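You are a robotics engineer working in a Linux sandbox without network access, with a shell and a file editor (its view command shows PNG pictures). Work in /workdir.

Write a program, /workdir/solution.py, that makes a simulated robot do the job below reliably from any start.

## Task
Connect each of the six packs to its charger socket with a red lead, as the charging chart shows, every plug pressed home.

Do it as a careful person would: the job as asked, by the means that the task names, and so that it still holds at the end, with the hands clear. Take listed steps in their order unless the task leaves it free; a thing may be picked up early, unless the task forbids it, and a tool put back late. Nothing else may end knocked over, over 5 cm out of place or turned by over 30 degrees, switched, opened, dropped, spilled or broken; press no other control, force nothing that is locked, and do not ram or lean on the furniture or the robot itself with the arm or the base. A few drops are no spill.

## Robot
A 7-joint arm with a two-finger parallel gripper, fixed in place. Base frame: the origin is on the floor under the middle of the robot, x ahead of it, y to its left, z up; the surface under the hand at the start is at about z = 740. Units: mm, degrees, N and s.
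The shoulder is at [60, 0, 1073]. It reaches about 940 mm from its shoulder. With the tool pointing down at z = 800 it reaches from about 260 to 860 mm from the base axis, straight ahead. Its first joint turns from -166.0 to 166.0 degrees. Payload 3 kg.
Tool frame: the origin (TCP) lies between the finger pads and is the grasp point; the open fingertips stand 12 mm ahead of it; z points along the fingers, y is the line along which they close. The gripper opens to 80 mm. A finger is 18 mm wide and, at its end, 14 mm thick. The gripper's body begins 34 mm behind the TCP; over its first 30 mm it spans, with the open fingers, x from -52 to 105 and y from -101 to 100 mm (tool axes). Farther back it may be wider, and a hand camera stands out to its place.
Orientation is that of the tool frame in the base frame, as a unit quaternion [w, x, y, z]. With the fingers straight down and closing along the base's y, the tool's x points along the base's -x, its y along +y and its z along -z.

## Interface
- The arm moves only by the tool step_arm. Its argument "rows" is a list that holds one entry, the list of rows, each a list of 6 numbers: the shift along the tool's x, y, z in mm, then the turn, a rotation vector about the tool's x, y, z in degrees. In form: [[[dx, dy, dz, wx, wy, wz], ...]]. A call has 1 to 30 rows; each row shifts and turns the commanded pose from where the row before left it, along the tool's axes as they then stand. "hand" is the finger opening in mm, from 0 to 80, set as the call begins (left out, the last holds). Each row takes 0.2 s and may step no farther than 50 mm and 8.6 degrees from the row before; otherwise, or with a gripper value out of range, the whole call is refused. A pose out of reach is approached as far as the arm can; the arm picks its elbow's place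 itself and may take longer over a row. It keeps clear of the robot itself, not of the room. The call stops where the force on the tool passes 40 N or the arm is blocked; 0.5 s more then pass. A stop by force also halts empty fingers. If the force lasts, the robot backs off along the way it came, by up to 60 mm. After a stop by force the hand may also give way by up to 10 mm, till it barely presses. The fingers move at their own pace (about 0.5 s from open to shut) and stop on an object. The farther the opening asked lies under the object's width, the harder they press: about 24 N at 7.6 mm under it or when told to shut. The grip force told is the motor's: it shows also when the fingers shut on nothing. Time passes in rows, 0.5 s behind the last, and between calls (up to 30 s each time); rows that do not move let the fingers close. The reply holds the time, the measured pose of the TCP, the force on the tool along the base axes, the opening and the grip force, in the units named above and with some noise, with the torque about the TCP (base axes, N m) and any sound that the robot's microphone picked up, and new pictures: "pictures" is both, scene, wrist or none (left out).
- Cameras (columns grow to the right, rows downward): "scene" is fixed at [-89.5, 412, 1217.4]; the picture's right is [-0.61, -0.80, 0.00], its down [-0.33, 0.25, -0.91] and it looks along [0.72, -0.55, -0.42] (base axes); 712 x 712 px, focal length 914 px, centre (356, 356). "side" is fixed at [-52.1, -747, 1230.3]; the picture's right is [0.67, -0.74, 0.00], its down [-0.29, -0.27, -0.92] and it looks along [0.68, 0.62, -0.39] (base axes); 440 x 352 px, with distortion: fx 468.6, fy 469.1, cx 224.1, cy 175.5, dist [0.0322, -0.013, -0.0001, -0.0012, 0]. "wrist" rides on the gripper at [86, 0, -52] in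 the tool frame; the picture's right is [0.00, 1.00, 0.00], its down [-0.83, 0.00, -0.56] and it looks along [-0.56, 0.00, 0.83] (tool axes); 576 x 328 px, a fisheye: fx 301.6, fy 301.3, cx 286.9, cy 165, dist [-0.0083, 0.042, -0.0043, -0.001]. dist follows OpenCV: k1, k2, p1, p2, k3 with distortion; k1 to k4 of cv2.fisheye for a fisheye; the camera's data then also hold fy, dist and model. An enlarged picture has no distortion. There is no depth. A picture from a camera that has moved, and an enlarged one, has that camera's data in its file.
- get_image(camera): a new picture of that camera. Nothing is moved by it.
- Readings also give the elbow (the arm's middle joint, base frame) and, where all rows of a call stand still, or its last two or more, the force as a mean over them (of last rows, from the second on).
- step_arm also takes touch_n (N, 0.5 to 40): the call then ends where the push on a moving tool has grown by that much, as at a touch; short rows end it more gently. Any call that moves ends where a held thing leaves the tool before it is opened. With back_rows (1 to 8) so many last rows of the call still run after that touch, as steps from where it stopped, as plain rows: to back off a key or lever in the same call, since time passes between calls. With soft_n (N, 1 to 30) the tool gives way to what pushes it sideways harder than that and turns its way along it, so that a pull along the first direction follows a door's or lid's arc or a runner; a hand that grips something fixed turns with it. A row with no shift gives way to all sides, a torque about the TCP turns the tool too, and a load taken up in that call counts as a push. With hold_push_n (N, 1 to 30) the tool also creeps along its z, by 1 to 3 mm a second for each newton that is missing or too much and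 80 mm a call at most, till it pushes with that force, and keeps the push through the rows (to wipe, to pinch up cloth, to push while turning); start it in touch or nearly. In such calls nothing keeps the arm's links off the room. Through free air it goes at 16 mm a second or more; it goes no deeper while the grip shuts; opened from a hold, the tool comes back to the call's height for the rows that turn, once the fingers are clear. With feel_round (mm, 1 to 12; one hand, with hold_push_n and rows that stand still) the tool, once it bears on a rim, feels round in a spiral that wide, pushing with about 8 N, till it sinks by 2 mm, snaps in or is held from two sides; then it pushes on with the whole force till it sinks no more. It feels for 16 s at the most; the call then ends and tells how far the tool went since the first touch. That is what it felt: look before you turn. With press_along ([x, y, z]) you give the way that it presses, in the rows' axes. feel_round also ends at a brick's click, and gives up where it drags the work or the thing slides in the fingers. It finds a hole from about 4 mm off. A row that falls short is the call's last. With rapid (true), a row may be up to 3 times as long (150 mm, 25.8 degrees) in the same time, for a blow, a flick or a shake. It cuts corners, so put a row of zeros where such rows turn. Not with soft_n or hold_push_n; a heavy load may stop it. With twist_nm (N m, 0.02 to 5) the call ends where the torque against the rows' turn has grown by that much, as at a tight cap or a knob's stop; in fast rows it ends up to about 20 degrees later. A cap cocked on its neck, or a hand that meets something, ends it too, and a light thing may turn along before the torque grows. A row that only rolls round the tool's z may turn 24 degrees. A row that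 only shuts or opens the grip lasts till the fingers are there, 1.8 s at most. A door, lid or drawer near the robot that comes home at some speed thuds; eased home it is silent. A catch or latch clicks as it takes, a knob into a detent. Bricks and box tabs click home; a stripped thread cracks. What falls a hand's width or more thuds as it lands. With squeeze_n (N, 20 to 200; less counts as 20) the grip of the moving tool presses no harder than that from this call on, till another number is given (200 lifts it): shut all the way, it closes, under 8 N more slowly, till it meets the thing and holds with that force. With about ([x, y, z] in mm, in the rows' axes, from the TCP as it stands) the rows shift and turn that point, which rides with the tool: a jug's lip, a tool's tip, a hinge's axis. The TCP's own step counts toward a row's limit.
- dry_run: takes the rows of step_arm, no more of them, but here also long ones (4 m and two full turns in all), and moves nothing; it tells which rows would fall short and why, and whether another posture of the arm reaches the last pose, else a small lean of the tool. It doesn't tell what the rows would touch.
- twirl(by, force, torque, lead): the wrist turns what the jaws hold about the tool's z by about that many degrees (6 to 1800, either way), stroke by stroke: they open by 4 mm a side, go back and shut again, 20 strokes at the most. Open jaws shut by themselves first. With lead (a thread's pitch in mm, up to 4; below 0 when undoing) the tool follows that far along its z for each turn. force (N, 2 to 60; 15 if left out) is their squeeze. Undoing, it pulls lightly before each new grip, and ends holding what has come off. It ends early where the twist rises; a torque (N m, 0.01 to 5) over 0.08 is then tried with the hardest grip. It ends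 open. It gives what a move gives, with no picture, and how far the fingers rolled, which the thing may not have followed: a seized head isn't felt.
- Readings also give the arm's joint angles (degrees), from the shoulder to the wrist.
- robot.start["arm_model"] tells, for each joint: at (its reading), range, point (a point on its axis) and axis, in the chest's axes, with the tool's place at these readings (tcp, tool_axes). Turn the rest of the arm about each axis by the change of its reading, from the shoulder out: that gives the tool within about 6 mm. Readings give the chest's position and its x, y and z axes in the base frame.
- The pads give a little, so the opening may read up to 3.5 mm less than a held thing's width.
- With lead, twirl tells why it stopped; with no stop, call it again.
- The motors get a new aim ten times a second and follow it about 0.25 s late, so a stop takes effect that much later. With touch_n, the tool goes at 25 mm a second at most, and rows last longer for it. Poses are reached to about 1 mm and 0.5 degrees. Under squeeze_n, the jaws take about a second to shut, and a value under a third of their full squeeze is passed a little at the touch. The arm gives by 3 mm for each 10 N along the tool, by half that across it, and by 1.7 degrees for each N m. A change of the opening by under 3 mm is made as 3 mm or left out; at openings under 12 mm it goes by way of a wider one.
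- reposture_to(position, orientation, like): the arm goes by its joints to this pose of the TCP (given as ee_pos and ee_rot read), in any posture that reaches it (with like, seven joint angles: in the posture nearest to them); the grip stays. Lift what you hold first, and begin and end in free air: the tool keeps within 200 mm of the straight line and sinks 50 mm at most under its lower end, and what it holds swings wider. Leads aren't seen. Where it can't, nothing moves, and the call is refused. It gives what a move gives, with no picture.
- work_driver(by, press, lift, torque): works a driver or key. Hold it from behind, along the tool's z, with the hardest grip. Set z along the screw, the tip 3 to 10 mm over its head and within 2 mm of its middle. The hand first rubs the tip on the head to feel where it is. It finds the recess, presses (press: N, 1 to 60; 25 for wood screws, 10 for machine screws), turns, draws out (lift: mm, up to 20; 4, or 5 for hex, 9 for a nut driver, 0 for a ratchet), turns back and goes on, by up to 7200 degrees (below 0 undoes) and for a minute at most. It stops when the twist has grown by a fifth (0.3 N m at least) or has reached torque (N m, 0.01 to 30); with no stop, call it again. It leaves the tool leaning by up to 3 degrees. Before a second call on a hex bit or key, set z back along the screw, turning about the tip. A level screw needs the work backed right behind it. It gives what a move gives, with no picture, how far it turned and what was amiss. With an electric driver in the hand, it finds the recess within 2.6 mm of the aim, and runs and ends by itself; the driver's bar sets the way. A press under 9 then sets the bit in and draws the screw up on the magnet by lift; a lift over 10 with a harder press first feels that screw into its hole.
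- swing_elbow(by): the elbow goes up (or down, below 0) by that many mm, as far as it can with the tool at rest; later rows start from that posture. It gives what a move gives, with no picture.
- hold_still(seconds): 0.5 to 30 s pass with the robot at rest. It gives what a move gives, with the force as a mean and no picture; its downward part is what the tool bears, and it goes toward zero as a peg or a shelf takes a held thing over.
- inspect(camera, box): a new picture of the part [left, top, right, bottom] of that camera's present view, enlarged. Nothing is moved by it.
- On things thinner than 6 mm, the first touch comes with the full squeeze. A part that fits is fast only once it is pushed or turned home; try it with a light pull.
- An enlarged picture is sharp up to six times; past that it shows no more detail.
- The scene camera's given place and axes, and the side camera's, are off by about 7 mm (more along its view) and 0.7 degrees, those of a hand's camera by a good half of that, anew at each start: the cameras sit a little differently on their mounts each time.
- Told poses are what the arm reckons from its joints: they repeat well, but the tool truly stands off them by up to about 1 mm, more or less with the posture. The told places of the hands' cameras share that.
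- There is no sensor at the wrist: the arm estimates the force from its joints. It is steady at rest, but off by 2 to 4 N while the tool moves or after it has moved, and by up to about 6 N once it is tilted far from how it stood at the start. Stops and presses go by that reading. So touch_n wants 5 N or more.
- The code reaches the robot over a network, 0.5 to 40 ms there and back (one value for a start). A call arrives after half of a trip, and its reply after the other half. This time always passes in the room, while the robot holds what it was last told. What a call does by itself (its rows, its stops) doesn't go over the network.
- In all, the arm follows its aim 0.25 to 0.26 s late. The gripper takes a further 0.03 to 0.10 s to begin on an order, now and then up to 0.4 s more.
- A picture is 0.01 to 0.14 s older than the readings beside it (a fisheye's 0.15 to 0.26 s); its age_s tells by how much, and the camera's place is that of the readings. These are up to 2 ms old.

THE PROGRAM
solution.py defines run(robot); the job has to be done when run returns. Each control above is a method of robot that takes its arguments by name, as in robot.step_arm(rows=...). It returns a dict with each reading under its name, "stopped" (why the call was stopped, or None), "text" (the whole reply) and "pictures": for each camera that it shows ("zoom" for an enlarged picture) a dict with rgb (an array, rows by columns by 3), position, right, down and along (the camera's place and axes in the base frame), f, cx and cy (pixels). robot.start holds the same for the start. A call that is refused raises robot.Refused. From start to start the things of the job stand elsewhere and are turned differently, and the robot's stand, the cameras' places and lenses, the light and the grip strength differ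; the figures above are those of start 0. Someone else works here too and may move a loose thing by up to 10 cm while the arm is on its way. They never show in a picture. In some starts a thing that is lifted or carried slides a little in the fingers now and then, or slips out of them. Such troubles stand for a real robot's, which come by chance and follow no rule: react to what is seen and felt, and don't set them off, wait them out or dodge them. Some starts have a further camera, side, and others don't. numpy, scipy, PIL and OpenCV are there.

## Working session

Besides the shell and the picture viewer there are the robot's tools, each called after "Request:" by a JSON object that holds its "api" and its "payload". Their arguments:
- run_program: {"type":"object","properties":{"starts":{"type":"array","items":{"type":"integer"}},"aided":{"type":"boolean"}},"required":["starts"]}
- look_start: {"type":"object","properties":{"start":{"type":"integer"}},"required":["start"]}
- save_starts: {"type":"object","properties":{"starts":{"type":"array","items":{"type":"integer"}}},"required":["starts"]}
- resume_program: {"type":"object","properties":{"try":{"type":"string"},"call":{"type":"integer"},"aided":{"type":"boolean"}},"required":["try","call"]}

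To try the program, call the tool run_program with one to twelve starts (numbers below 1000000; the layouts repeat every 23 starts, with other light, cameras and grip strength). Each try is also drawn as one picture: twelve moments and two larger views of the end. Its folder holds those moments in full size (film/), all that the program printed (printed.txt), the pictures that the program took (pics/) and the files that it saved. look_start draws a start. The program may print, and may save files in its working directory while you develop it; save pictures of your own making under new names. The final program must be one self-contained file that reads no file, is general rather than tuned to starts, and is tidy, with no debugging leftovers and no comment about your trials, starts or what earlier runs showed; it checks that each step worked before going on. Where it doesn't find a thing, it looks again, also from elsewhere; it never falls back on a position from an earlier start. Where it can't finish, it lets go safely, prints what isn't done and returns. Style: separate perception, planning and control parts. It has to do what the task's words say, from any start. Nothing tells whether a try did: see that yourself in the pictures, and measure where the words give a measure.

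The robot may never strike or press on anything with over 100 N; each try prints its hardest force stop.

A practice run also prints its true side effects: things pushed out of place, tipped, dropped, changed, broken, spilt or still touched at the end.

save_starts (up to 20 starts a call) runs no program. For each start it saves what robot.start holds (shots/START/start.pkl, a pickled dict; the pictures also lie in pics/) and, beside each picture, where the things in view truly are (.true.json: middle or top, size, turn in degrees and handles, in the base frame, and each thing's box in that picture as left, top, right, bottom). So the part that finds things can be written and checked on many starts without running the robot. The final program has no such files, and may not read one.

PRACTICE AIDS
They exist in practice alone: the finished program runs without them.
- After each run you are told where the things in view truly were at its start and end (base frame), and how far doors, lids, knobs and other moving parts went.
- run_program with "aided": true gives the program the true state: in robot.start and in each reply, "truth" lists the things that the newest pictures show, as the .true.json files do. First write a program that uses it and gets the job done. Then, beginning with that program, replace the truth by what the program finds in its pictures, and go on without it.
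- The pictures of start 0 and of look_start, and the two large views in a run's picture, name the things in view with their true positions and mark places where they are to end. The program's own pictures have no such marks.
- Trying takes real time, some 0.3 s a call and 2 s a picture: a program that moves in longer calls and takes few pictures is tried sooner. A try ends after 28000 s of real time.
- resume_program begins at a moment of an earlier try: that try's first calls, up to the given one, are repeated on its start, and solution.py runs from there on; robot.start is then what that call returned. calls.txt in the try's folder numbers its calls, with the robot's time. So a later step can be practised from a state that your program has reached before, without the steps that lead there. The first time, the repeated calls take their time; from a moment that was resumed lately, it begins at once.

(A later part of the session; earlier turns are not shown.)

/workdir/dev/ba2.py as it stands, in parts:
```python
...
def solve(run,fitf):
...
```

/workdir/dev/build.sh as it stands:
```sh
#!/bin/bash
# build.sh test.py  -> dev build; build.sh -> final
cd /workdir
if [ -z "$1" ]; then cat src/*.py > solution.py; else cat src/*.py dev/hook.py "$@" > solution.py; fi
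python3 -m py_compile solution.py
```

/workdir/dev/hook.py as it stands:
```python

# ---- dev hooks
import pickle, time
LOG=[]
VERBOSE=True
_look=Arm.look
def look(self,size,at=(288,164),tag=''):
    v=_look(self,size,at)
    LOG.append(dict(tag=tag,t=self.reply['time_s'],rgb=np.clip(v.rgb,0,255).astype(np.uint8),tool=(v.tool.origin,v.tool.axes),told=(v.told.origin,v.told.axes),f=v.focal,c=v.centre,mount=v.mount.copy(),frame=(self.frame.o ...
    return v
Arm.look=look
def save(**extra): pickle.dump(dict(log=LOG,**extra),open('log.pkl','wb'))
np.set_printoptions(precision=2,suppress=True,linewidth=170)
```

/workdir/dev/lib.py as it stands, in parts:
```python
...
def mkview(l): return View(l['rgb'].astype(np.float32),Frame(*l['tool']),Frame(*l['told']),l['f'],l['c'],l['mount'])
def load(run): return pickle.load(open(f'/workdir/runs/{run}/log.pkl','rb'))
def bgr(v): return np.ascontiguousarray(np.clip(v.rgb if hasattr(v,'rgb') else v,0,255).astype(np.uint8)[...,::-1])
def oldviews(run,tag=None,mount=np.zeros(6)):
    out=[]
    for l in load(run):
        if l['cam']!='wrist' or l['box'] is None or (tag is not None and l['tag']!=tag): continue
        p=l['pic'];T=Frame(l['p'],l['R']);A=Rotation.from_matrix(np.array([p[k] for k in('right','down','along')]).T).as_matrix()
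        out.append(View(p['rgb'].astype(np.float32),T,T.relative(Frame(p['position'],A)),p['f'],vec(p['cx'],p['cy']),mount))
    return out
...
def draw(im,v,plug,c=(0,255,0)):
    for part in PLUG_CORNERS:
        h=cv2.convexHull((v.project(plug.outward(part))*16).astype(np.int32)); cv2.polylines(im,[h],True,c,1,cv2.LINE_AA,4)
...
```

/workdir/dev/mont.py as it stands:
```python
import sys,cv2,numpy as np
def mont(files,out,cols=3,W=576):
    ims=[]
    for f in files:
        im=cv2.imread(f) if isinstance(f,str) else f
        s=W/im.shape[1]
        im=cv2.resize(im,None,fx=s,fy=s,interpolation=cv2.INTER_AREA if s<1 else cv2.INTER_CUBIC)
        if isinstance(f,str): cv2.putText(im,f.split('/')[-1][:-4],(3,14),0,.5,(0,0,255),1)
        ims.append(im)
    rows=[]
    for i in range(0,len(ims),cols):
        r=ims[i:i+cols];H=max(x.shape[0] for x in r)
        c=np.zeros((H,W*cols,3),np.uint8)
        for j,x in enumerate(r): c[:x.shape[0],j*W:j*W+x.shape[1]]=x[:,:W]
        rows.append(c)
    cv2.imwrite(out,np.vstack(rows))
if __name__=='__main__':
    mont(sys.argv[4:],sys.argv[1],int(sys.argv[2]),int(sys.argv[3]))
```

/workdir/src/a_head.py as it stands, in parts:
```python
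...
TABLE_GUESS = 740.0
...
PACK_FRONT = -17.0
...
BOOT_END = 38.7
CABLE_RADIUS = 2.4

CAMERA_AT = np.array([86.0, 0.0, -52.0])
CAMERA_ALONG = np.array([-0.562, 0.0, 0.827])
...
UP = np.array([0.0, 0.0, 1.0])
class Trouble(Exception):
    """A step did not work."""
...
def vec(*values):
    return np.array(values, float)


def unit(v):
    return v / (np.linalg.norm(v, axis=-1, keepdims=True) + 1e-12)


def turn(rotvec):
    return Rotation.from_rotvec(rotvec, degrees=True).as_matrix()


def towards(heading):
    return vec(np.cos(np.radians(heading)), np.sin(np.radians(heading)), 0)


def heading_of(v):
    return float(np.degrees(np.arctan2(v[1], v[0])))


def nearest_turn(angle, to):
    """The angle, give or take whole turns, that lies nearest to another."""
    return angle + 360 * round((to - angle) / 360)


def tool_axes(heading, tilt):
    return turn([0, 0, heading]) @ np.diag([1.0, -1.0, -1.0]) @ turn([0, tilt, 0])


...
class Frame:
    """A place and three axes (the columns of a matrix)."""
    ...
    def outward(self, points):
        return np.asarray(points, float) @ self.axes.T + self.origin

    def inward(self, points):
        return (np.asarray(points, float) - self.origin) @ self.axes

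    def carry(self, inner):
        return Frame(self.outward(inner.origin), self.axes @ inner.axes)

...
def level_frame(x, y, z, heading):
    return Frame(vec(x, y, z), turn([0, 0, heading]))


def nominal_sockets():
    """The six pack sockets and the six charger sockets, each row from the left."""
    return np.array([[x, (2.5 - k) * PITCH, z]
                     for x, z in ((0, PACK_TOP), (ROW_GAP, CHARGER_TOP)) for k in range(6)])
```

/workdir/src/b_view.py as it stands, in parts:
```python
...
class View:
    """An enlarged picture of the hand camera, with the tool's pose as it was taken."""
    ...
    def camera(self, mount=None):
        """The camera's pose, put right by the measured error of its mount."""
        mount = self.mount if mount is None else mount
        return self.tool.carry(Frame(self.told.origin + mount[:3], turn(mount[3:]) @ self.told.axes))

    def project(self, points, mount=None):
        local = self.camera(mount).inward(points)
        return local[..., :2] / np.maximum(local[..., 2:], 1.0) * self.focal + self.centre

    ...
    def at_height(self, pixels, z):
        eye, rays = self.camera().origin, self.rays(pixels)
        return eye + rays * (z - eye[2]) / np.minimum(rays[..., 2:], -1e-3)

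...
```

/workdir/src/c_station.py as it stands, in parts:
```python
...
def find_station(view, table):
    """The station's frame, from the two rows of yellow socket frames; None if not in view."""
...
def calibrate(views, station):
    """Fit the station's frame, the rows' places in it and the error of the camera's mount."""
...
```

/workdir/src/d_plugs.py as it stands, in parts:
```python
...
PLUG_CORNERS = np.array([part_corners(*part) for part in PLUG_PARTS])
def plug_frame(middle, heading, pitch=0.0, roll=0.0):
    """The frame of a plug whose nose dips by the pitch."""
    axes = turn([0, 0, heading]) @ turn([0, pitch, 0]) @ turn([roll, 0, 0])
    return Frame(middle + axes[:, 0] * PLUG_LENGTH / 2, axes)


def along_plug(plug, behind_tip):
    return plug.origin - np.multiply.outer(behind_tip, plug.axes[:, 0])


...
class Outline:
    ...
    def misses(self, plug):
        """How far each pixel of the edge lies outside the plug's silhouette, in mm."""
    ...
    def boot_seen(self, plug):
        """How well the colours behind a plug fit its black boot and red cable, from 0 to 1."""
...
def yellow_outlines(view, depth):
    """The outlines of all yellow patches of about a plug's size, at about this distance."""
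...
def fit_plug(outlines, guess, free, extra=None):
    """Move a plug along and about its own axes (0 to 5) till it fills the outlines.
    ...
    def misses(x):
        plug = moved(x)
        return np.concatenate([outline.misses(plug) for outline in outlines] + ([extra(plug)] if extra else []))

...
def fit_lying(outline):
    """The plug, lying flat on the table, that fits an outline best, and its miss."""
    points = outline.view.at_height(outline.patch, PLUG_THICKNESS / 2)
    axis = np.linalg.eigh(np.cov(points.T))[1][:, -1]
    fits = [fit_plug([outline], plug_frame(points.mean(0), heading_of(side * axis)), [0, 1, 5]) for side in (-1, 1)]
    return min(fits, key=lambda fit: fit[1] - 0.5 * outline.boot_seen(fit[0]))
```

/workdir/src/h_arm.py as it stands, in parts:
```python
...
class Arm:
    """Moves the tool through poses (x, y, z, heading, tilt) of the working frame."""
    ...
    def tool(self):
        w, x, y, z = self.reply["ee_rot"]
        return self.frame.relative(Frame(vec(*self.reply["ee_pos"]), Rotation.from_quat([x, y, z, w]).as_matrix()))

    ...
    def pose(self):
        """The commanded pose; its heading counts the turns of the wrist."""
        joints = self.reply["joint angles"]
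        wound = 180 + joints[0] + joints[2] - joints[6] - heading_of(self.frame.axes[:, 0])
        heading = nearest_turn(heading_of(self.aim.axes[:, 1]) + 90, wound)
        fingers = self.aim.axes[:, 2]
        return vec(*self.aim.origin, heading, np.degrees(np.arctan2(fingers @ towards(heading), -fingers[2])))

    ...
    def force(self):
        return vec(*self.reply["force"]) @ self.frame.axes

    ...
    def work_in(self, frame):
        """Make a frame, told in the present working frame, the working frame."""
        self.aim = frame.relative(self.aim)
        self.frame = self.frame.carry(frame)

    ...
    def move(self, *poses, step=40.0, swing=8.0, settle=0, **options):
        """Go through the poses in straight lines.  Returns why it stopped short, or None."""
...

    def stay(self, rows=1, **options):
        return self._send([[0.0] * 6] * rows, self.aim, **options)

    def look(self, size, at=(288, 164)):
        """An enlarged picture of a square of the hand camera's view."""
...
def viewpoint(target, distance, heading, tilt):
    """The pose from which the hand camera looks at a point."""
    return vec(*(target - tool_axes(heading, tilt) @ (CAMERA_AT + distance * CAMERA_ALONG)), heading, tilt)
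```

View /workdir/v/a.png

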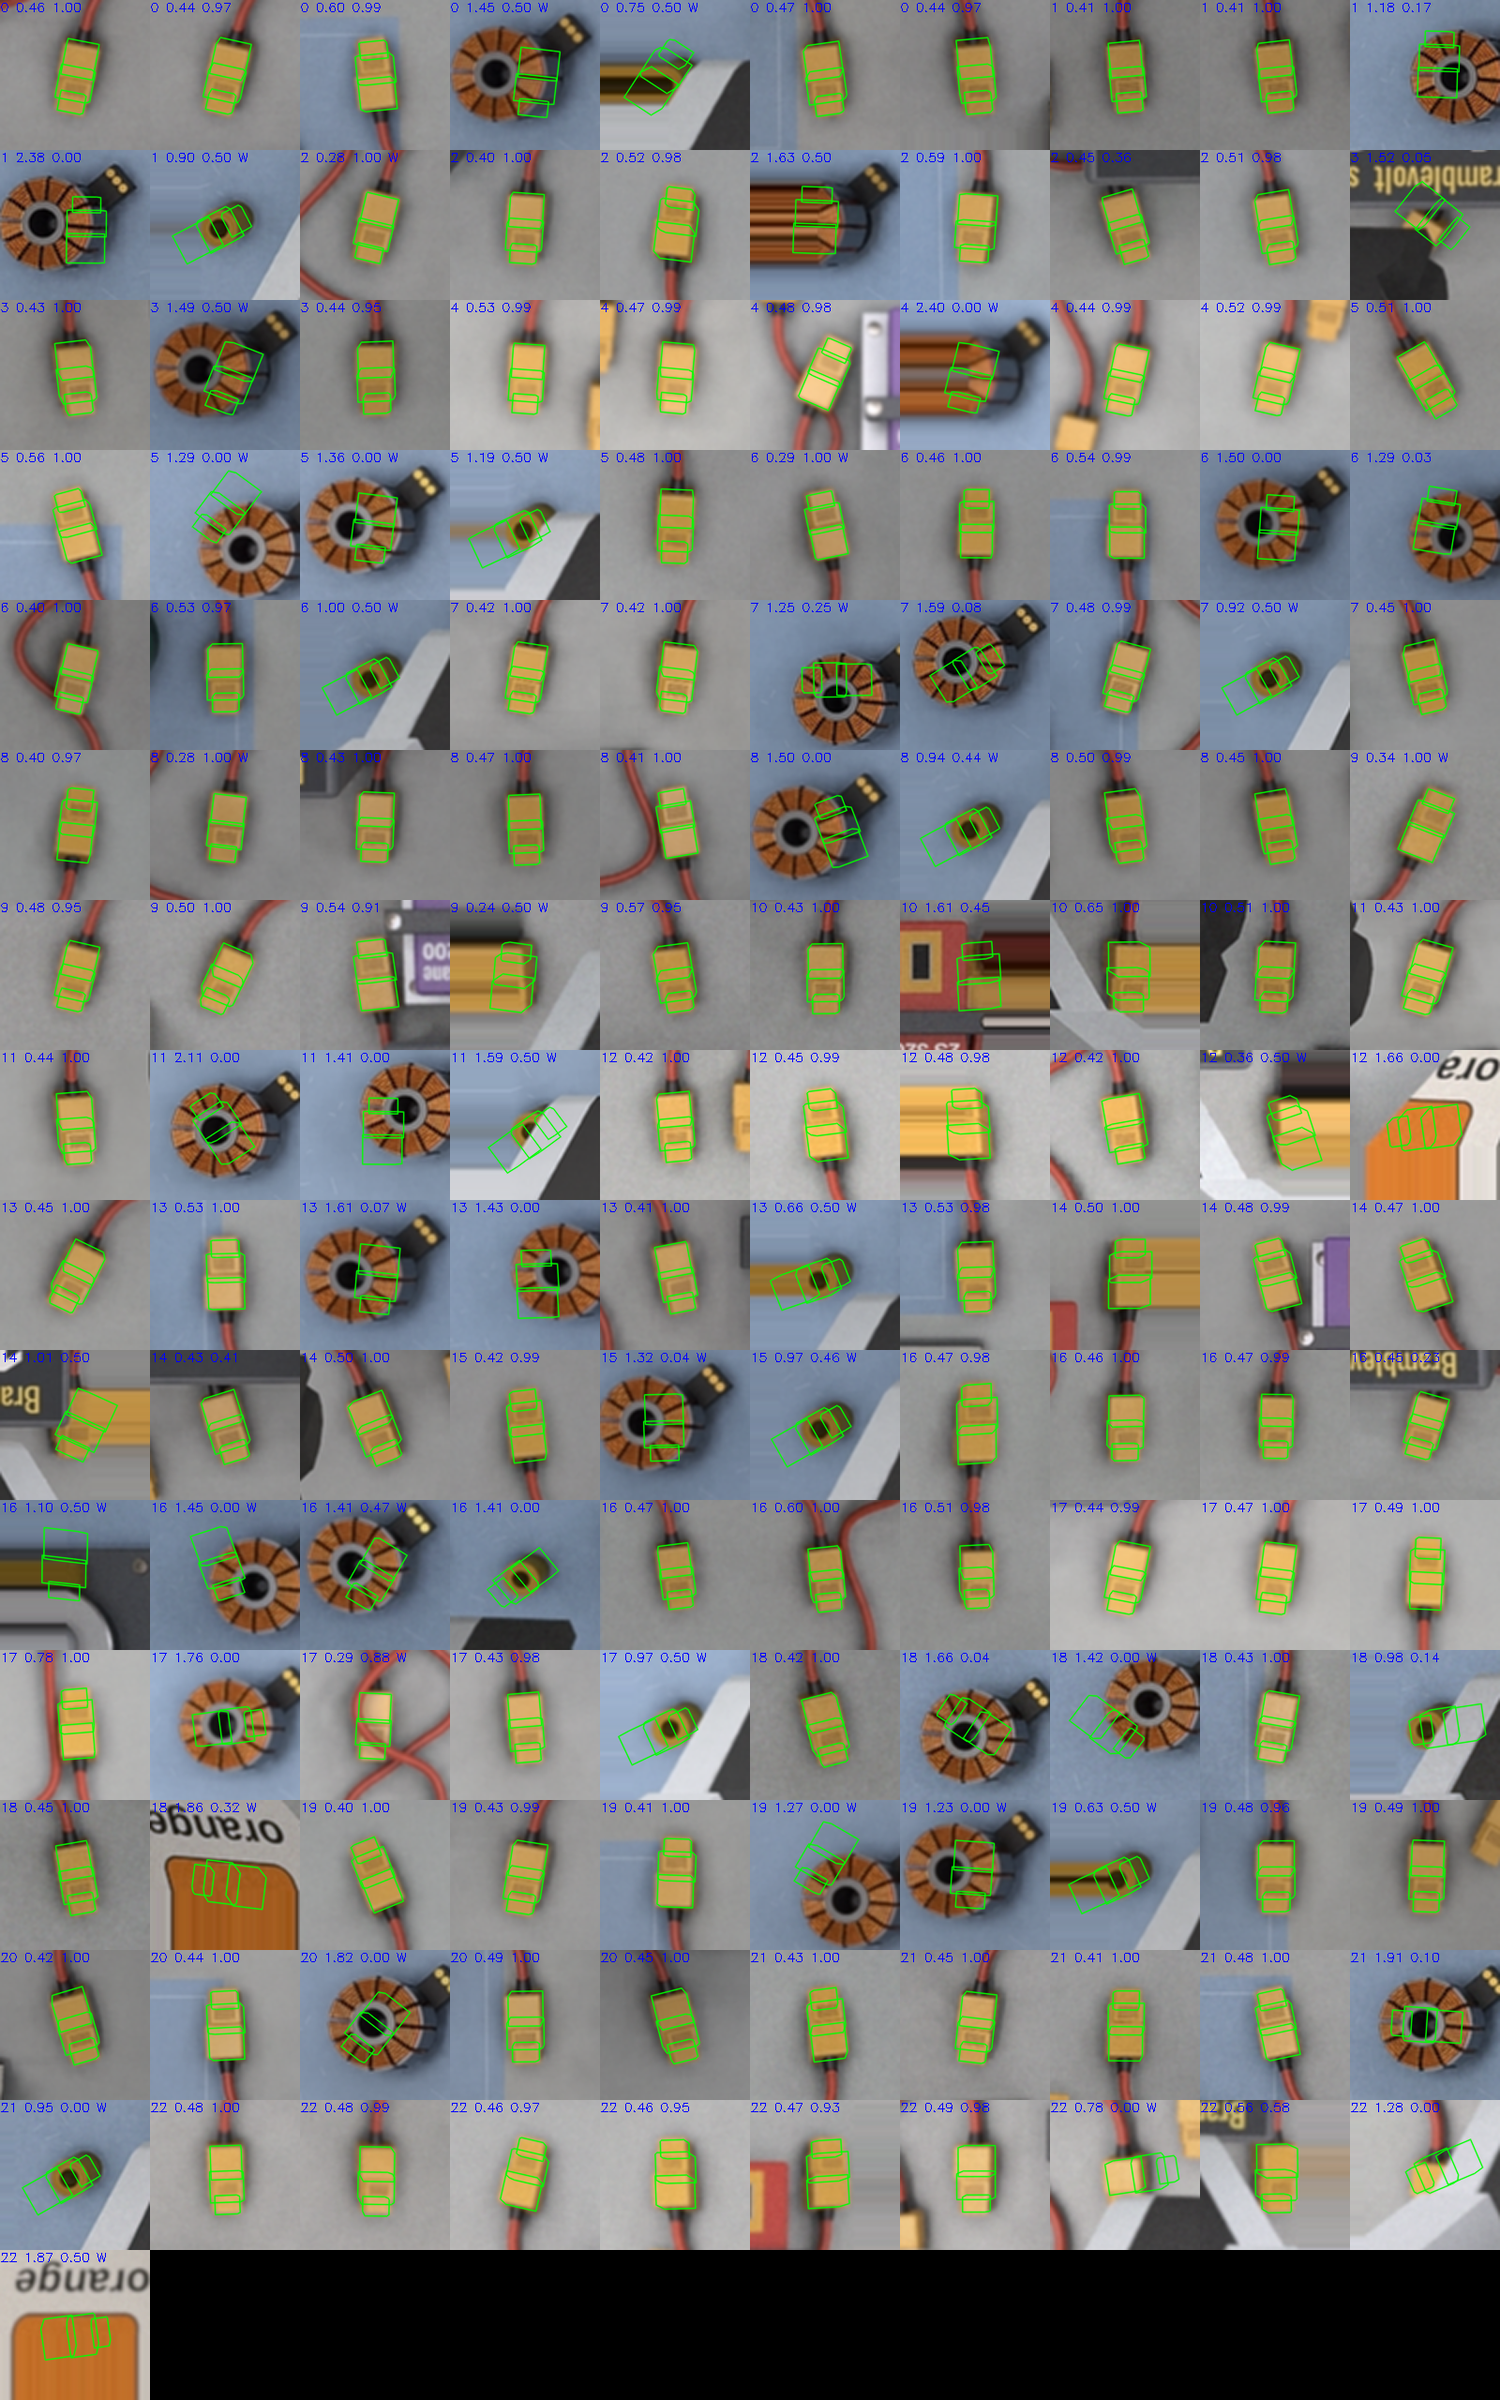

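```bash
cd /workdir
cat >> src/d_plugs.py <<'E'


def lowest_point(plug):
    return plug.outward(PLUG_CORNERS)[..., 2].min() - 1.0


def fit_anyhow(outlines, middle=None):
    """The plug, in any attitude, that fits outlines from one or more views, and its miss.

    Without a rough middle the plug is taken to touch the table."""
    def rate(plug, miss):
        return miss - 0.5 * np.mean([outline.boot_seen(plug) for outline in outlines])

    def on_table(plug):
        return [lowest_point(plug)]

    guesses = []
    for heading, pitch, roll in itertools.product(range(0, 360, 30), (0, 35, 65), (0, 60, 120)):
        place = middle
        if middle is None:
            height = -lowest_point(plug_frame(np.zeros(3), heading, pitch, roll))
            place = outlines[0].view.at_height(outlines[0].patch.mean(0), height)
        plug = plug_frame(place, heading, pitch, roll)
        guesses.append((rate(plug, np.mean([abs(outline.misses(plug)).mean() for outline in outlines]) / 3), plug))
    guesses.sort(key=lambda guess: guess[0])
    fits = [fit_plug(outlines, plug, list(range(6)), on_table if middle is None else None) for _, plug in guesses[:8]]
    best = min(fits, key=lambda fit: rate(*fit))
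    flipped = best[0].carry(Frame(np.zeros(3), turn([180, 0, 0])))
    other = fit_plug(outlines, flipped, list(range(6)), on_table if middle is None else None)
    return min(best, other, key=lambda fit: rate(*fit))


def meeting_point(outlines):
    """Where the lines of sight to the patches come closest together."""
    rays = [unit(outline.view.rays(outline.patch.mean(0))) for outline in outlines]
    across = [np.eye(3) - np.outer(ray, ray) for ray in rays]
    return np.linalg.solve(sum(across), sum(a @ o.view.camera().origin for a, o in zip(across, outlines)))


def outline_at(view, place, within):
    """The outline that lies nearest to a point as the view shows it, or None."""
    depth = view.camera().inward(place)[2]
    pixel = view.project(place)
    outlines = [(np.linalg.norm(outline.patch.mean(0) - pixel) * depth / view.focal, outline)
                for outline in yellow_outlines(view, depth)]
    off, nearest = min(outlines, key=lambda pair: pair[0], default=(np.inf, None))
    return nearest if off < within else None


def held_frame(grip, dip, roll):
    """A plug in the tool's frame, gripped at a point, its nose dipping from x towards z."""
    axes = turn([0, -dip, 0]) @ turn([180 + roll, 0, 0])
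    return Frame(grip + GRIP_BEHIND_TIP * axes[:, 0], axes)


def dip_of(held):
    return float(np.degrees(np.arctan2(held.axes[2, 0], held.axes[0, 0])))


def fit_held(view):
    """The plug that is held across its width, in the tool's frame; None if it is not seen."""
    view = View(view.rgb, level_frame(0, 0, 0, 0), view.told, view.focal, view.centre, view.mount)
    outline = outline_at(view, vec(0, 0, 13), 20)
    if outline is None:
        return None
    fits = [fit_plug([outline], held_frame(vec(-3, 0, 7), dip, roll), [0, 1, 2, 4])
            for dip in (20, 55, 90) for roll in (0, 180)]
    plug, miss = min(fits, key=lambda fit: fit[1])
    return (plug, miss) if miss < 0.6 else None
E
python3 - <<'E'
s=open('/workdir/src/a_head.py').read()
s=s.replace("CABLE_RADIUS = 2.4\n","CABLE_RADIUS = 2.4\nGRIP_BEHIND_TIP = 24.5\n")
open('/workdir/src/a_head.py','w').write(s)
E
cat > /tmp/a.py <<'E'
exec(open('/workdir/dev/lib.py').read())
import time
L=load('011_start0')
print([(l['tag'],l['box']) for l in L if l['cam']=='wrist'])
V=[v for v in oldviews('011_start0',None,vec(-3.7,2.0,5.8,-0.07,-0.05,0.2)) if v.focal>1400]
ims=[]
for v in V:
    t=time.time();r=fit_held(v)
    if r: print(r[0].origin,dip_of(r[0]),r[0].axes[1,1],r[1],time.time()-t)
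    im=bgr(v)
    if r: draw(im,v,v.tool.carry(r[0]))
    ims.append(im)
mont(ims[:4],'/workdir/v/a.png',4,330)
E
python3 /tmp/a.py
```

```text
[('', [232, 205, 342, 315]), ('', [232, 205, 342, 315]), ('', [232, 205, 342, 315]), ('', [232, 205, 342, 315]), ('', [232, 205, 342, 315]), ('', [232, 205, 342, 315]), ('', [232, 205, 342, 315]), ('', [232, 205, 342, 315]), ('', [232, 205, 342, 315]), ('', [232, 205, 342, 315]), ('', [232, 205, 342, 315]), ('', [232, 205, 342, 315]), ('', [232, 205, 342, 315]), ('', [232, 205, 342, 315]), ('', [232, 205, 342, 315]), ('', [232, 205, 342, 315]), ('', [232, 205, 342, 315]), ('', [232, 205, 342, 315]), ('', [232, 205, 342, 315]), ('', [232, 205, 342, 315]), ('', [232, 205, 342, 315]), ('', [232, 205, 342, 315]), ('', [232, 205, 342, 315]), ('', [232, 205, 342, 315]), ('', [232, 205, 342, 315]), ('', [232, 205, 342, 315]), ('', [232, 205, 342, 315])]Traceback (most recent call last):
  File "/tmp/a.py", line 13, in <module>
    mont(ims[:4],'/workdir/v/a.png',4,330)
    ~~~~^^^^^^^^^^^^^^^^^^^^^^^^^^^^^^^^^^
  File "/workdir/dev/mont.py", line 16, in mont
    cv2.imwrite(out,np.vstack(rows))
                    ~~~~~~~~~^^^^^^
    return _nx.concatenate(arrs, 0, dtype=dtype, casting=casting)
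           ~~~~~~~~~~~~~~~^^^^^^^^^^^^^^^^^^^^^^^^^^^^^^^^^^^^^^^
ValueError: need at least one array to concatenate
```

View /workdir/v/a.png

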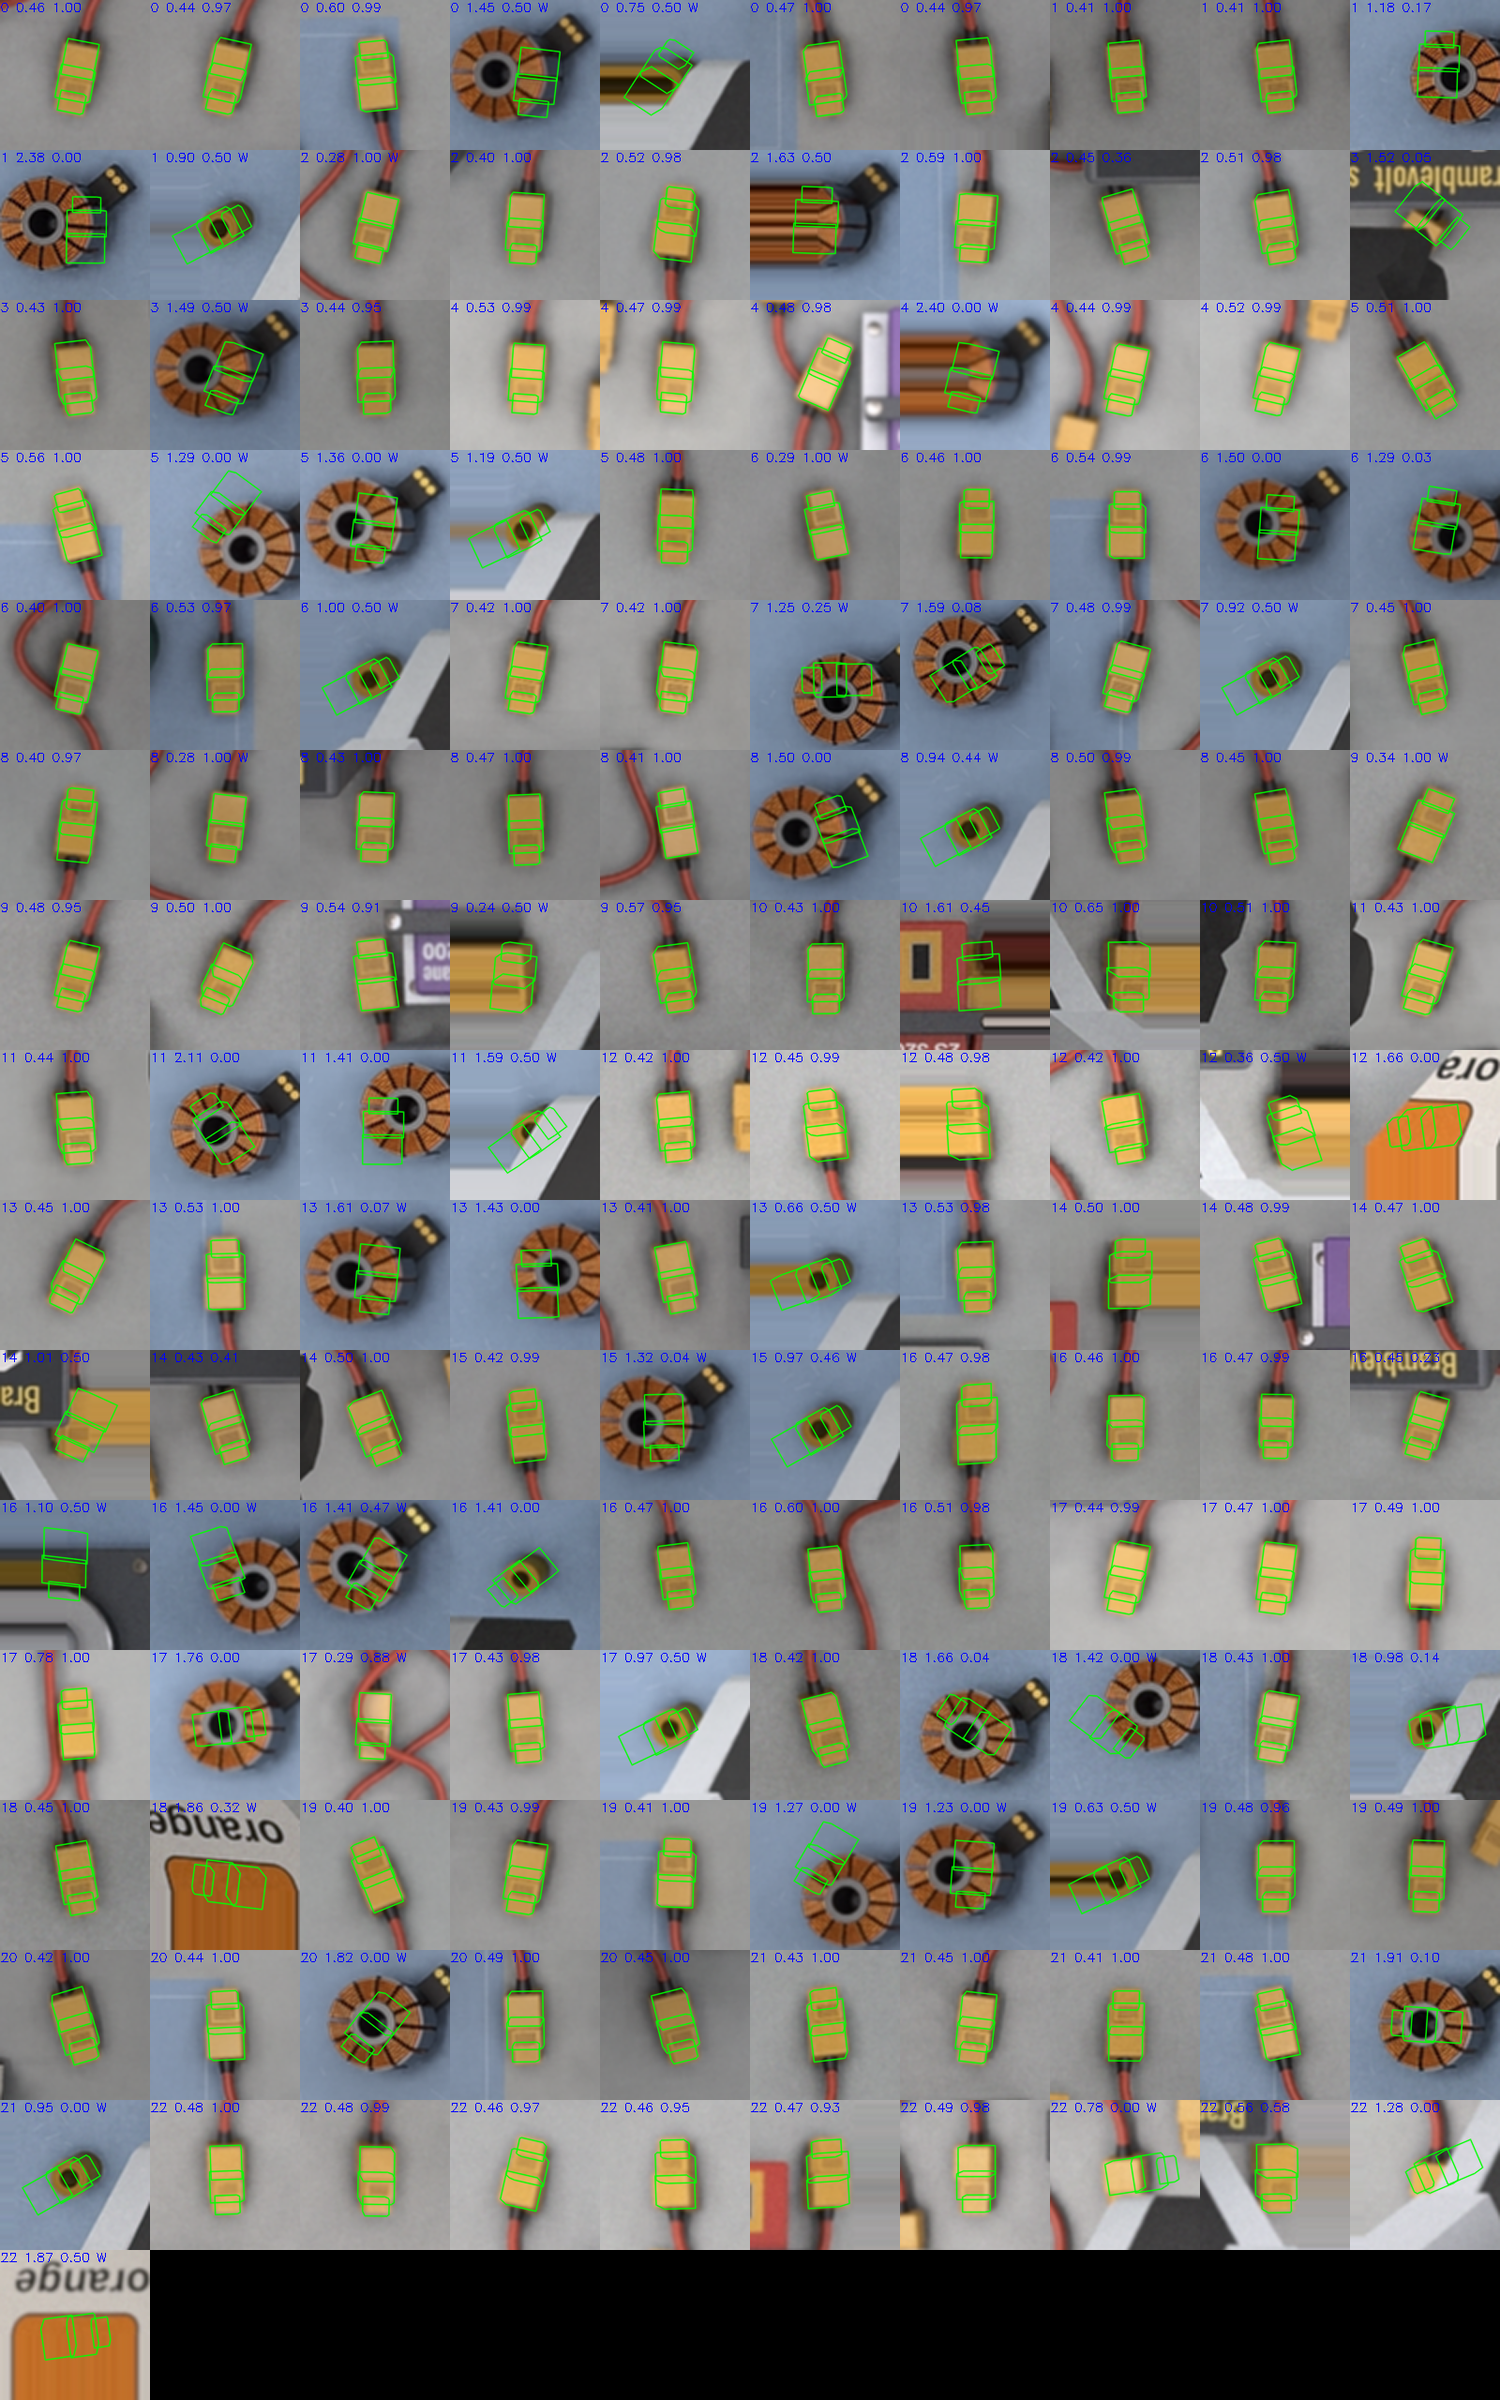

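```bash
cd /workdir && rm v/a.png; cat > /tmp/a.py <<'E'
exec(open('/workdir/dev/lib.py').read())
import time
V=oldviews('011_start0',None,vec(-3.7,2.0,5.8,-0.07,-0.05,0.2))
ims=[]
for v in V[:14]:
    t=time.time();r=fit_held(v)
    if r: print(round(v.focal),r[0].origin,round(dip_of(r[0]),1),r[0].axes[1,1].round(),round(r[1],2),round(time.time()-t,2))
    else: print(None)
    im=bgr(v)
    if r: draw(im,v,v.tool.carry(r[0]))
    ims.append(im)
mont([ims[k] for k in (0,2,5,10)],'/workdir/v/a.png',4,300)
E
python3 /tmp/a.py
```

```text
None
None
None
None
None
None
None
None
None
None
None
None
None
None
```

View /workdir/v/a.png

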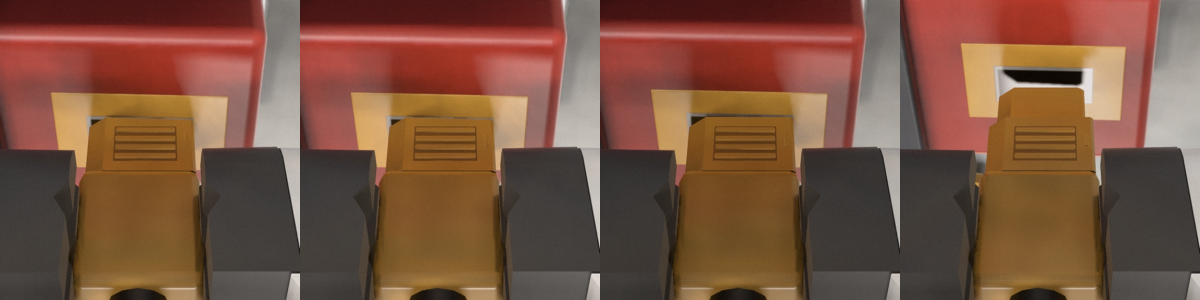

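```bash
cd /workdir && python3 - <<'E'
s=open('/workdir/src/h_arm.py').read()
s=s.replace('''    def stay(self''','''    def go(self, *poses, **options):
        """Go through the poses in free air, and make sure of getting there."""
        stopped = self.move(*poses, **options)
        if stopped:
            raise Trouble(f"the arm was stopped on its way ({stopped})")
        if np.linalg.norm(self.tool.origin - self.aim.origin) > 6:
            self.aim = self.tool
            raise Trouble("the arm fell short")

    def stay(self''')
open('/workdir/src/h_arm.py','w').write(s)
E
cat > dev/t_one.py <<'E'
def descr(p): 
    a=p.axes; return f"{along_plug(p,19)} h{heading_of(a[:,0]):.0f} pitch{np.degrees(np.arcsin(-a[2,0])):.0f} roll{np.degrees(np.arctan2(a[2,1],a[2,2])):.0f}"
def st(arm,tag): print(f"{arm.reply['time_s']:.0f}s {tag}",arm.tool.origin.round(1),arm.pose[3:].round(),'F',arm.force.round(),'w',arm.opening,arm.reply['stopped'] or '',arm.reply.get('heard') or '')
def truth(arm,near=None):
    r=arm.robot.get_image(camera='scene')
    for t in r.get('truth',[]):
        if 'plug' in t['name']:
            p=arm.frame.inward(t['middle'])
            if near is None or np.linalg.norm(p-near)<40: print('  truth',p.round(1),{k:v for k,v in t.items() if k not in('name','middle','box','size')})
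def survey(arm):
    s=arm.robot.start['pictures']['scene']
    spot=s['position']+s['along']*(TABLE_GUESS-s['position'][2])/s['along'][2]
    b=heading_of(spot)
    arm.move(viewpoint(towards(b)*560+UP*TABLE_GUESS,410,180+b,34),settle=2)
    arm.work_in(find_station(arm.look(440,tag='wide'),TABLE_GUESS))
    views=[]
    for t,d,h,ti in [((48,0),320,180,34),((48,0),280,95,34),((48,0),240,95,0),((48,0),280,270,40),((48,60),190,270,0),((48,-70),190,270,0)]:
        arm.move(viewpoint(vec(*t,40),d,h,ti),settle=3); views.append(arm.look(280,tag='cal'))
    r=calibrate(views,level_frame(0,0,0,0))
    arm.mount=r[0];arm.work_in(r[1])
    pickle.dump((arm.mount,arm.frame.origin,arm.frame.axes,arm.gains),open('calib.pkl','wb'))
    print('CAL',repr(arm.mount.round(3).tolist()),arm.frame.origin.round(2).tolist(),round(heading_of(arm.frame.axes[:,0]),3),arm.gains.tolist())
GRIP=vec(-3,0,8.4)
def grasp_pose(plug,angle=30):
    side=plug.axes[:,1]
    h=heading_of(side)-90
    if towards(h)@plug.axes[:,0]<0: h+=180
    h=nearest_turn(h,225)
    pitch=np.degrees(np.arctan2(-plug.axes[2,0],towards(h)@plug.axes[:,0]))
    tilt=np.clip(angle-pitch,-12,angle)
    R=tool_axes(h,tilt)
    p=along_plug(plug,GRIP_BEHIND_TIP)-R@vec(-1,0,6.5)
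    low=12*np.cos(np.radians(tilt))+9*abs(np.sin(np.radians(tilt)))+0.3
    if p[2]<low: p=p+UP*(low-p[2])-towards(h)*(low-p[2])*0.3
    return vec(*p,h,tilt)
def raised(pose,dz): return pose+vec(0,0,dz,0,0)
def held(arm):
    arm.stay(2)
    r=fit_held(arm.look(138,at=(287,259),tag='held'))
    print('  held',None if r is None else (r[0].origin.round(1),round(dip_of(r[0]),1),r[0].axes[1,1].round(),round(r[1],2)))
    return None if r is None else r[0]
def swivel_path(h,y,final=92):
    C=vec(-3.5,0,6)
    pts=h.outward(PLUG_CORNERS[0])-C
    out=[]
    d0=dip_of(h)
    for d in np.linspace(d0,final,max(2,int((final-d0)/6)+1)):
        q=pts@turn([0,-(d-d0),0]).T+C
        k=q[np.argmax(q[:,0]+0.2*q[:,2])]
        out.append(vec(PACK_FRONT-k[0]-1.0+1.2,y,21+4*(d-30)/60+k[2],360,0))
    return out
def swivel(arm,y):
    for n in range(4):
        h=held(arm)
        if dip_of(h)>86: return h
        path=swivel_path(h,y)
        arm.go(path[0]+vec(-12,0,15,0,0),path[0]+vec(-4,0,0,0,0))
        arm.move(*path,step=2);st(arm,'swivel')
        arm.go(path[-1]+vec(-10,0,3,0,0),vec(-60,y,75,360,0))
def insert(arm,h,socket):
    tilt=dip_of(h)-90
    R=tool_axes(270,tilt)
    p=vec(*(socket-R@h.origin),270,tilt)
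    return p
def press(arm,p):
    arm.go(raised(p,4),settle=1)
    arm.move(raised(p,-8),step=3,touch_n=7);st(arm,'touch')
    arm.sounds.clear()
    arm.stay(5,hold_push_n=27,feel_round=3);st(arm,'press');print('  depth',round(p[2]-arm.tool.origin[2],1),arm.reply['text'][-200:].replace('\n',' ') if 'snap' not in arm.sounds else '')
def overview(arm,y,tag='front'):
    arm.go(viewpoint(vec(-70,y,20),330,200,20),settle=2,hand=80)
    return arm.look(328,tag=tag)
def first(arm,xy,k):
    y=nominal_sockets()[k][1]
    arm.go(viewpoint(vec(*xy,5),260,180,30),settle=3,hand=60)
    v=arm.look(160,tag='plug');o=outline_at(v,vec(*xy,5),25);plug,e=fit_lying(o);print(descr(plug),e)
    g=grasp_pose(plug)
    arm.go(raised(g,60),raised(g,12),hand=34)
    arm.move(g,step=4,touch_n=6);st(arm,'down')
    arm.stay(4,hand=0);st(arm,'grip')
    arm.go(raised(g,25),vec(-150,g[1],45,g[3],15),vec(-150,y,230,360,0),vec(-110,y,130,360,0),vec(-60,y,75,360,0),step=25);st(arm,'front')
    truth(arm,arm.tool.origin)
    h=swivel(arm,y)
    truth(arm,arm.tool.outward(along_plug(h,19)));print('  est',arm.tool.outward(along_plug(h,19)))
    p=insert(arm,h,nominal_sockets()[k])
    arm.go(raised(p,20),step=15,swing=6)
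    press(arm,p)
    return p
def run(robot):
    arm=Arm(robot)
    try:
        survey(arm)
        p=first(arm,(-72,286),2)
        truth(arm)
        arm.stay(3,hand=34)
        arm.go(raised(p,25),raised(p,150),step=15);st(arm,'up')
        overview(arm,25)
        truth(arm)
    finally: save()
E
dev/build.sh dev/t_one.py; python3 -c "
import json;print(json.load(open('/workdir/shots/0/pics/'+sorted(__import__('os').listdir('/workdir/shots/0/pics'))[2]))[:2] if 0 else __import__('os').listdir('/workdir/shots/0/pics'))"; head -c 700 shots/0/pics/000_scene.true.json
```

```text
['000_wrist.true.json', '000_scene.png', '000_side.true.json', '000_wrist.json', '000_scene.json', '000_scene.true.json', '000_wrist.png', '000_side.json', '000_side.png']
{"time_s": 0.0, "things": [{"name": "charging lead", "centre": [659.0, 33.0, 754.0], "corners": [[739.0, 8.0, 745.0], [699.0, 53.0, 753.0], [573.0, 48.0, 745.0], [573.0, 48.0, 745.0]], "top_z": 767.0, "box": [172, 415, 247, 491]}, {"name": "yellow plug", "centre": [756.0, 3.0, 745.0], "size": [17.0, 10.0, 38.0], "yaw": -104.0, "tilt": 90, "foot_top_z": [740.0, 750.0], "box": [182, 400, 202, 419]}, {"name": "yellow plug", "centre": [556.0, 52.0, 745.0], "size": [17.0, 10.0, 38.0], "yaw": -104.0, "tilt": 90, "foot_top_z": [740.0, 750.0], "box": [236, 490, 261, 517]}, {"name": "charging lead", "centre": [640.0, 85.0, 743.0], "corners": [[556.0, 101.0, 745.0], [723.0, 68.0, 745.0], [681.0, 106.0
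```

```bash
cd /workdir && python3 - <<'E'
s=open('dev/t_one.py').read()
s=s.replace("t['middle']","t['centre']").replace("{k:v for k,v in t.items() if k not in('name','middle','box','size')}","t.get('yaw'),t.get('tilt')")
s=s.replace("    for t in r.get('truth',[]):","    for t in r.get('truth') or []:")
open('dev/t_one.py','w').write(s)
E
dev/build.sh dev/t_one.py
cat > dev/show.py <<'E'
"""show.py run tag[,tag] cols W [idx...] : montage of logged looks"""
exec(open('/workdir/dev/lib.py').read())
import os
if os.path.exists('/workdir/v/a.png'): os.remove('/workdir/v/a.png')
run=glob.glob(f'/workdir/runs/{sys.argv[1]}*')[0].split('/')[-1]
L=[l for l in load(run)['log'] if l['tag'] in sys.argv[2].split(',') or sys.argv[2]=='all']
if len(sys.argv)>5: L=[L[int(k)] for k in sys.argv[5:]]
ims=[]
for l in L:
    im=bgr(l['rgb']);cv2.putText(im,f"{l['tag']} {l['t']:.0f}",(3,22),0,.8,(255,0,0),2);ims.append(im)
mont(ims,'/workdir/v/a.png',int(sys.argv[3]),int(sys.argv[4]))
E
```

```text
(no output)
```

Request:
{"api": "run_program", "payload": {"starts": [0], "aided": true}}

```text
start 0: the program ran to its end; ended at 68 s after 40 calls; force stops 0; side effects: none; picture: runs/016_start0/film.png
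truly, at the start (base frame, mm): charging lead middle [659.0, 33.0, 754.0]; yellow plug middle [756.0, 3.0, 745.0], turned -104.0 degrees; yellow plug middle [556.0, 52.0, 745.0], turned -104.0 degrees; charging lead middle [640.0, 85.0, 743.0]; yellow plug middle [741.0, 65.0, 745.0], turned -101.0 degrees; yellow plug middle [539.0, 105.0, 745.0], turned -101.0 degrees; charging lead middle [550.0, 155.0, 743.0]; yellow plug middle [652.0, 168.0, 745.0], turned -83.0 degrees; yellow plug middle [447.0, 143.0, 745.0], turned -83.0 degrees; charging lead middle [697.0, -328.0, 744.0]; yellow plug middle [799.0, -318.0, 745.0], turned -85.0 degrees; yellow plug middle [594.0, -335.0, 745.0], turned -85.0 degrees; charging lead middle [562.0, -371.0, 743.0]; yellow plug middle [660.0, -405.0, 745.0], turned -109.0 degrees; yellow plug middle [465.0, -336.0, 745.0], turned -109.0 degrees; charging lead middle [629.0, -461.0, 743.0]
truly, at the end (base frame, mm): charging lead middle [659.0, 33.0, 754.0]; yellow plug middle [756.0, 3.0, 745.0], turned -104.0 degrees; yellow plug middle [556.0, 52.0, 745.0], turned -104.0 degrees; charging lead middle [640.0, 85.0, 743.0]; yellow plug middle [741.0, 65.0, 745.0], turned -101.0 degrees; yellow plug middle [539.0, 105.0, 745.0], turned -101.0 degrees; charging lead middle [496.0, -74.0, 815.0]; yellow plug middle [447.0, -7.0, 757.0], turned 59.0 degrees; yellow plug middle [519.0, -118.0, 784.0], turned 0.0 degrees; charging lead middle [697.0, -328.0, 744.0]; yellow plug middle [799.0, -318.0, 745.0], turned -85.0 degrees; yellow plug middle [594.0, -335.0, 745.0], turned -85.0 degrees; charging lead middle [562.0, -371.0, 743.0]; yellow plug middle [660.0, -405.0, 745.0], turned -109.0 degrees; yellow plug middle [465.0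, -336.0, 745.0], turned -109.0 degrees; charging lead middle [629.0, -461.0, 743.0]
CAL [-3.689, 1.85, 5.532, -0.118, -0.028, 0.216] [519.05, -142.61, 740.26] -0.017 [0.9801587462425232, 0.9973544478416443, 1.0236220359802246]
[-71.94 285.68   5.  ] h-173 pitch-0 roll0 0.08830462633804356
28s down [-62.5 286.6  15. ] [187.  30.] F [ 2. -1.  0.] w 33.9  
29s grip [-62.6 286.6  14.9] [187.  30.] F [ 2. -1.  0.] w 16.0  
37s front [-60.3  24.6  74.6] [360.   0.] F [1. 2. 0.] w 16.0  
  truth [-57.1  24.6  61.7] 89.0 60
  held (array([19.3,  0.6, 22.4]), 30.1, np.float64(-1.0), np.float64(0.12))
45s swivel [-14.5  24.5  57.3] [360.   0.] F [-5. -2. -1.] w 16.0  
  held (array([-10.8,   0.4,  36.1]), 90.1, np.float64(-1.0), np.float64(0.12))
  truth [-68.1  24.6  58.7] 90.0 2
  est [-71.06  24.13  57.79]
53s touch [ 0.2 13.8 67.2] [270.  -0.] F [-0.  0.  1.] w 16.0 stopped in row 4: the force on the tool changed by as much as was asked; the commanded pose now lies on the row's line, as far along as the tool got 
60s press [-0.9 16.6 56.7] [270.  -1.] F [0. 0. 3.] w 16.0 stopped in row 5: it sank and bears again, or is held from two sides; the commanded pose is now the measured one snap
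  depth 12.3 
  truth [236.9 145.7   4.7] -104.0 90
  truth [ 36.9 194.6   4.7] -104.0 90
  truth [221.9 207.7   4.7] -101.0 90
  truth [ 19.9 247.6   4.7] -101.0 90
  truth [-72.1 135.6  15.7] 50.0 43
  truth [-0.1 24.6 43.7] 0.0 1
  truth [ 280.  -175.3    4.7] -85.0 90
  truth [  75.  -192.4    4.7] -85.0 90
  truth [ 141.  -262.3    4.7] -109.0 90
  truth [ -54.  -193.4    4.7] -109.0 90
65s up [  0.7  14.2 218.9] [270.   0.] F [ 1. -1. -1.] w 34.2  
  truth [236.9 145.7   4.7] -104.0 90
  truth [ 36.9 194.6   4.7] -104.0 90
  truth [221.9 207.7   4.7] -101.0 90
  truth [ 19.9 247.6   4.7] -101.0 90
  truth [-72.1 135.6  16.7] 59.0 41
  truth [-0.1 24.6 43.7] 0.0 1
  truth [ 280.  -175.3    4.7] -85.0 90
  truth [  75.  -192.4    4.7] -85.0 90
  truth [ 141.  -262.3    4.7] -109.0 90
  truth [ -54.  -193.4    4.7] -109.0 90
```

```bash
cd /workdir && rm -f v/a.png; cat > /tmp/a.py <<'E'
exec(open('/workdir/dev/lib.py').read())
L=load('016_start0')['log']
ims=[]
for l in L:
    if l['tag']=='held':
        v=mkview(l);r=fit_held(v);im=bgr(v);draw(im,v,v.tool.carry(r[0]))
        w=View(v.rgb,level_frame(0,0,0,0),v.told,v.focal,v.centre,v.mount)
        o=outline_at(w,vec(0,0,13),20)
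        for px,h in zip(o.pixels,o.hidden): cv2.circle(im,tuple(px.round().astype(int)),2,(255,0,255) if h else (255,0,0),-1)
        ims.append(im);print(v.focal,v.centre,v.told.origin,v.told.axes)
ims.append(bgr(L[-1]['rgb']))
mont(ims,'/workdir/v/a.png',3,500)
E
python3 /tmp/a.py
```

```text
1089.8 [287.3 -90.7] [ 86.5    0.46 -52.57] [[-0.   -0.83 -0.56]
 [ 1.   -0.   -0.  ]
 [ 0.   -0.56  0.83]]
1089.8 [287.3 -90.7] [ 86.4    0.46 -52.77] [[-0.   -0.83 -0.56]
 [ 1.   -0.   -0.  ]
 [ 0.   -0.56  0.83]]
```

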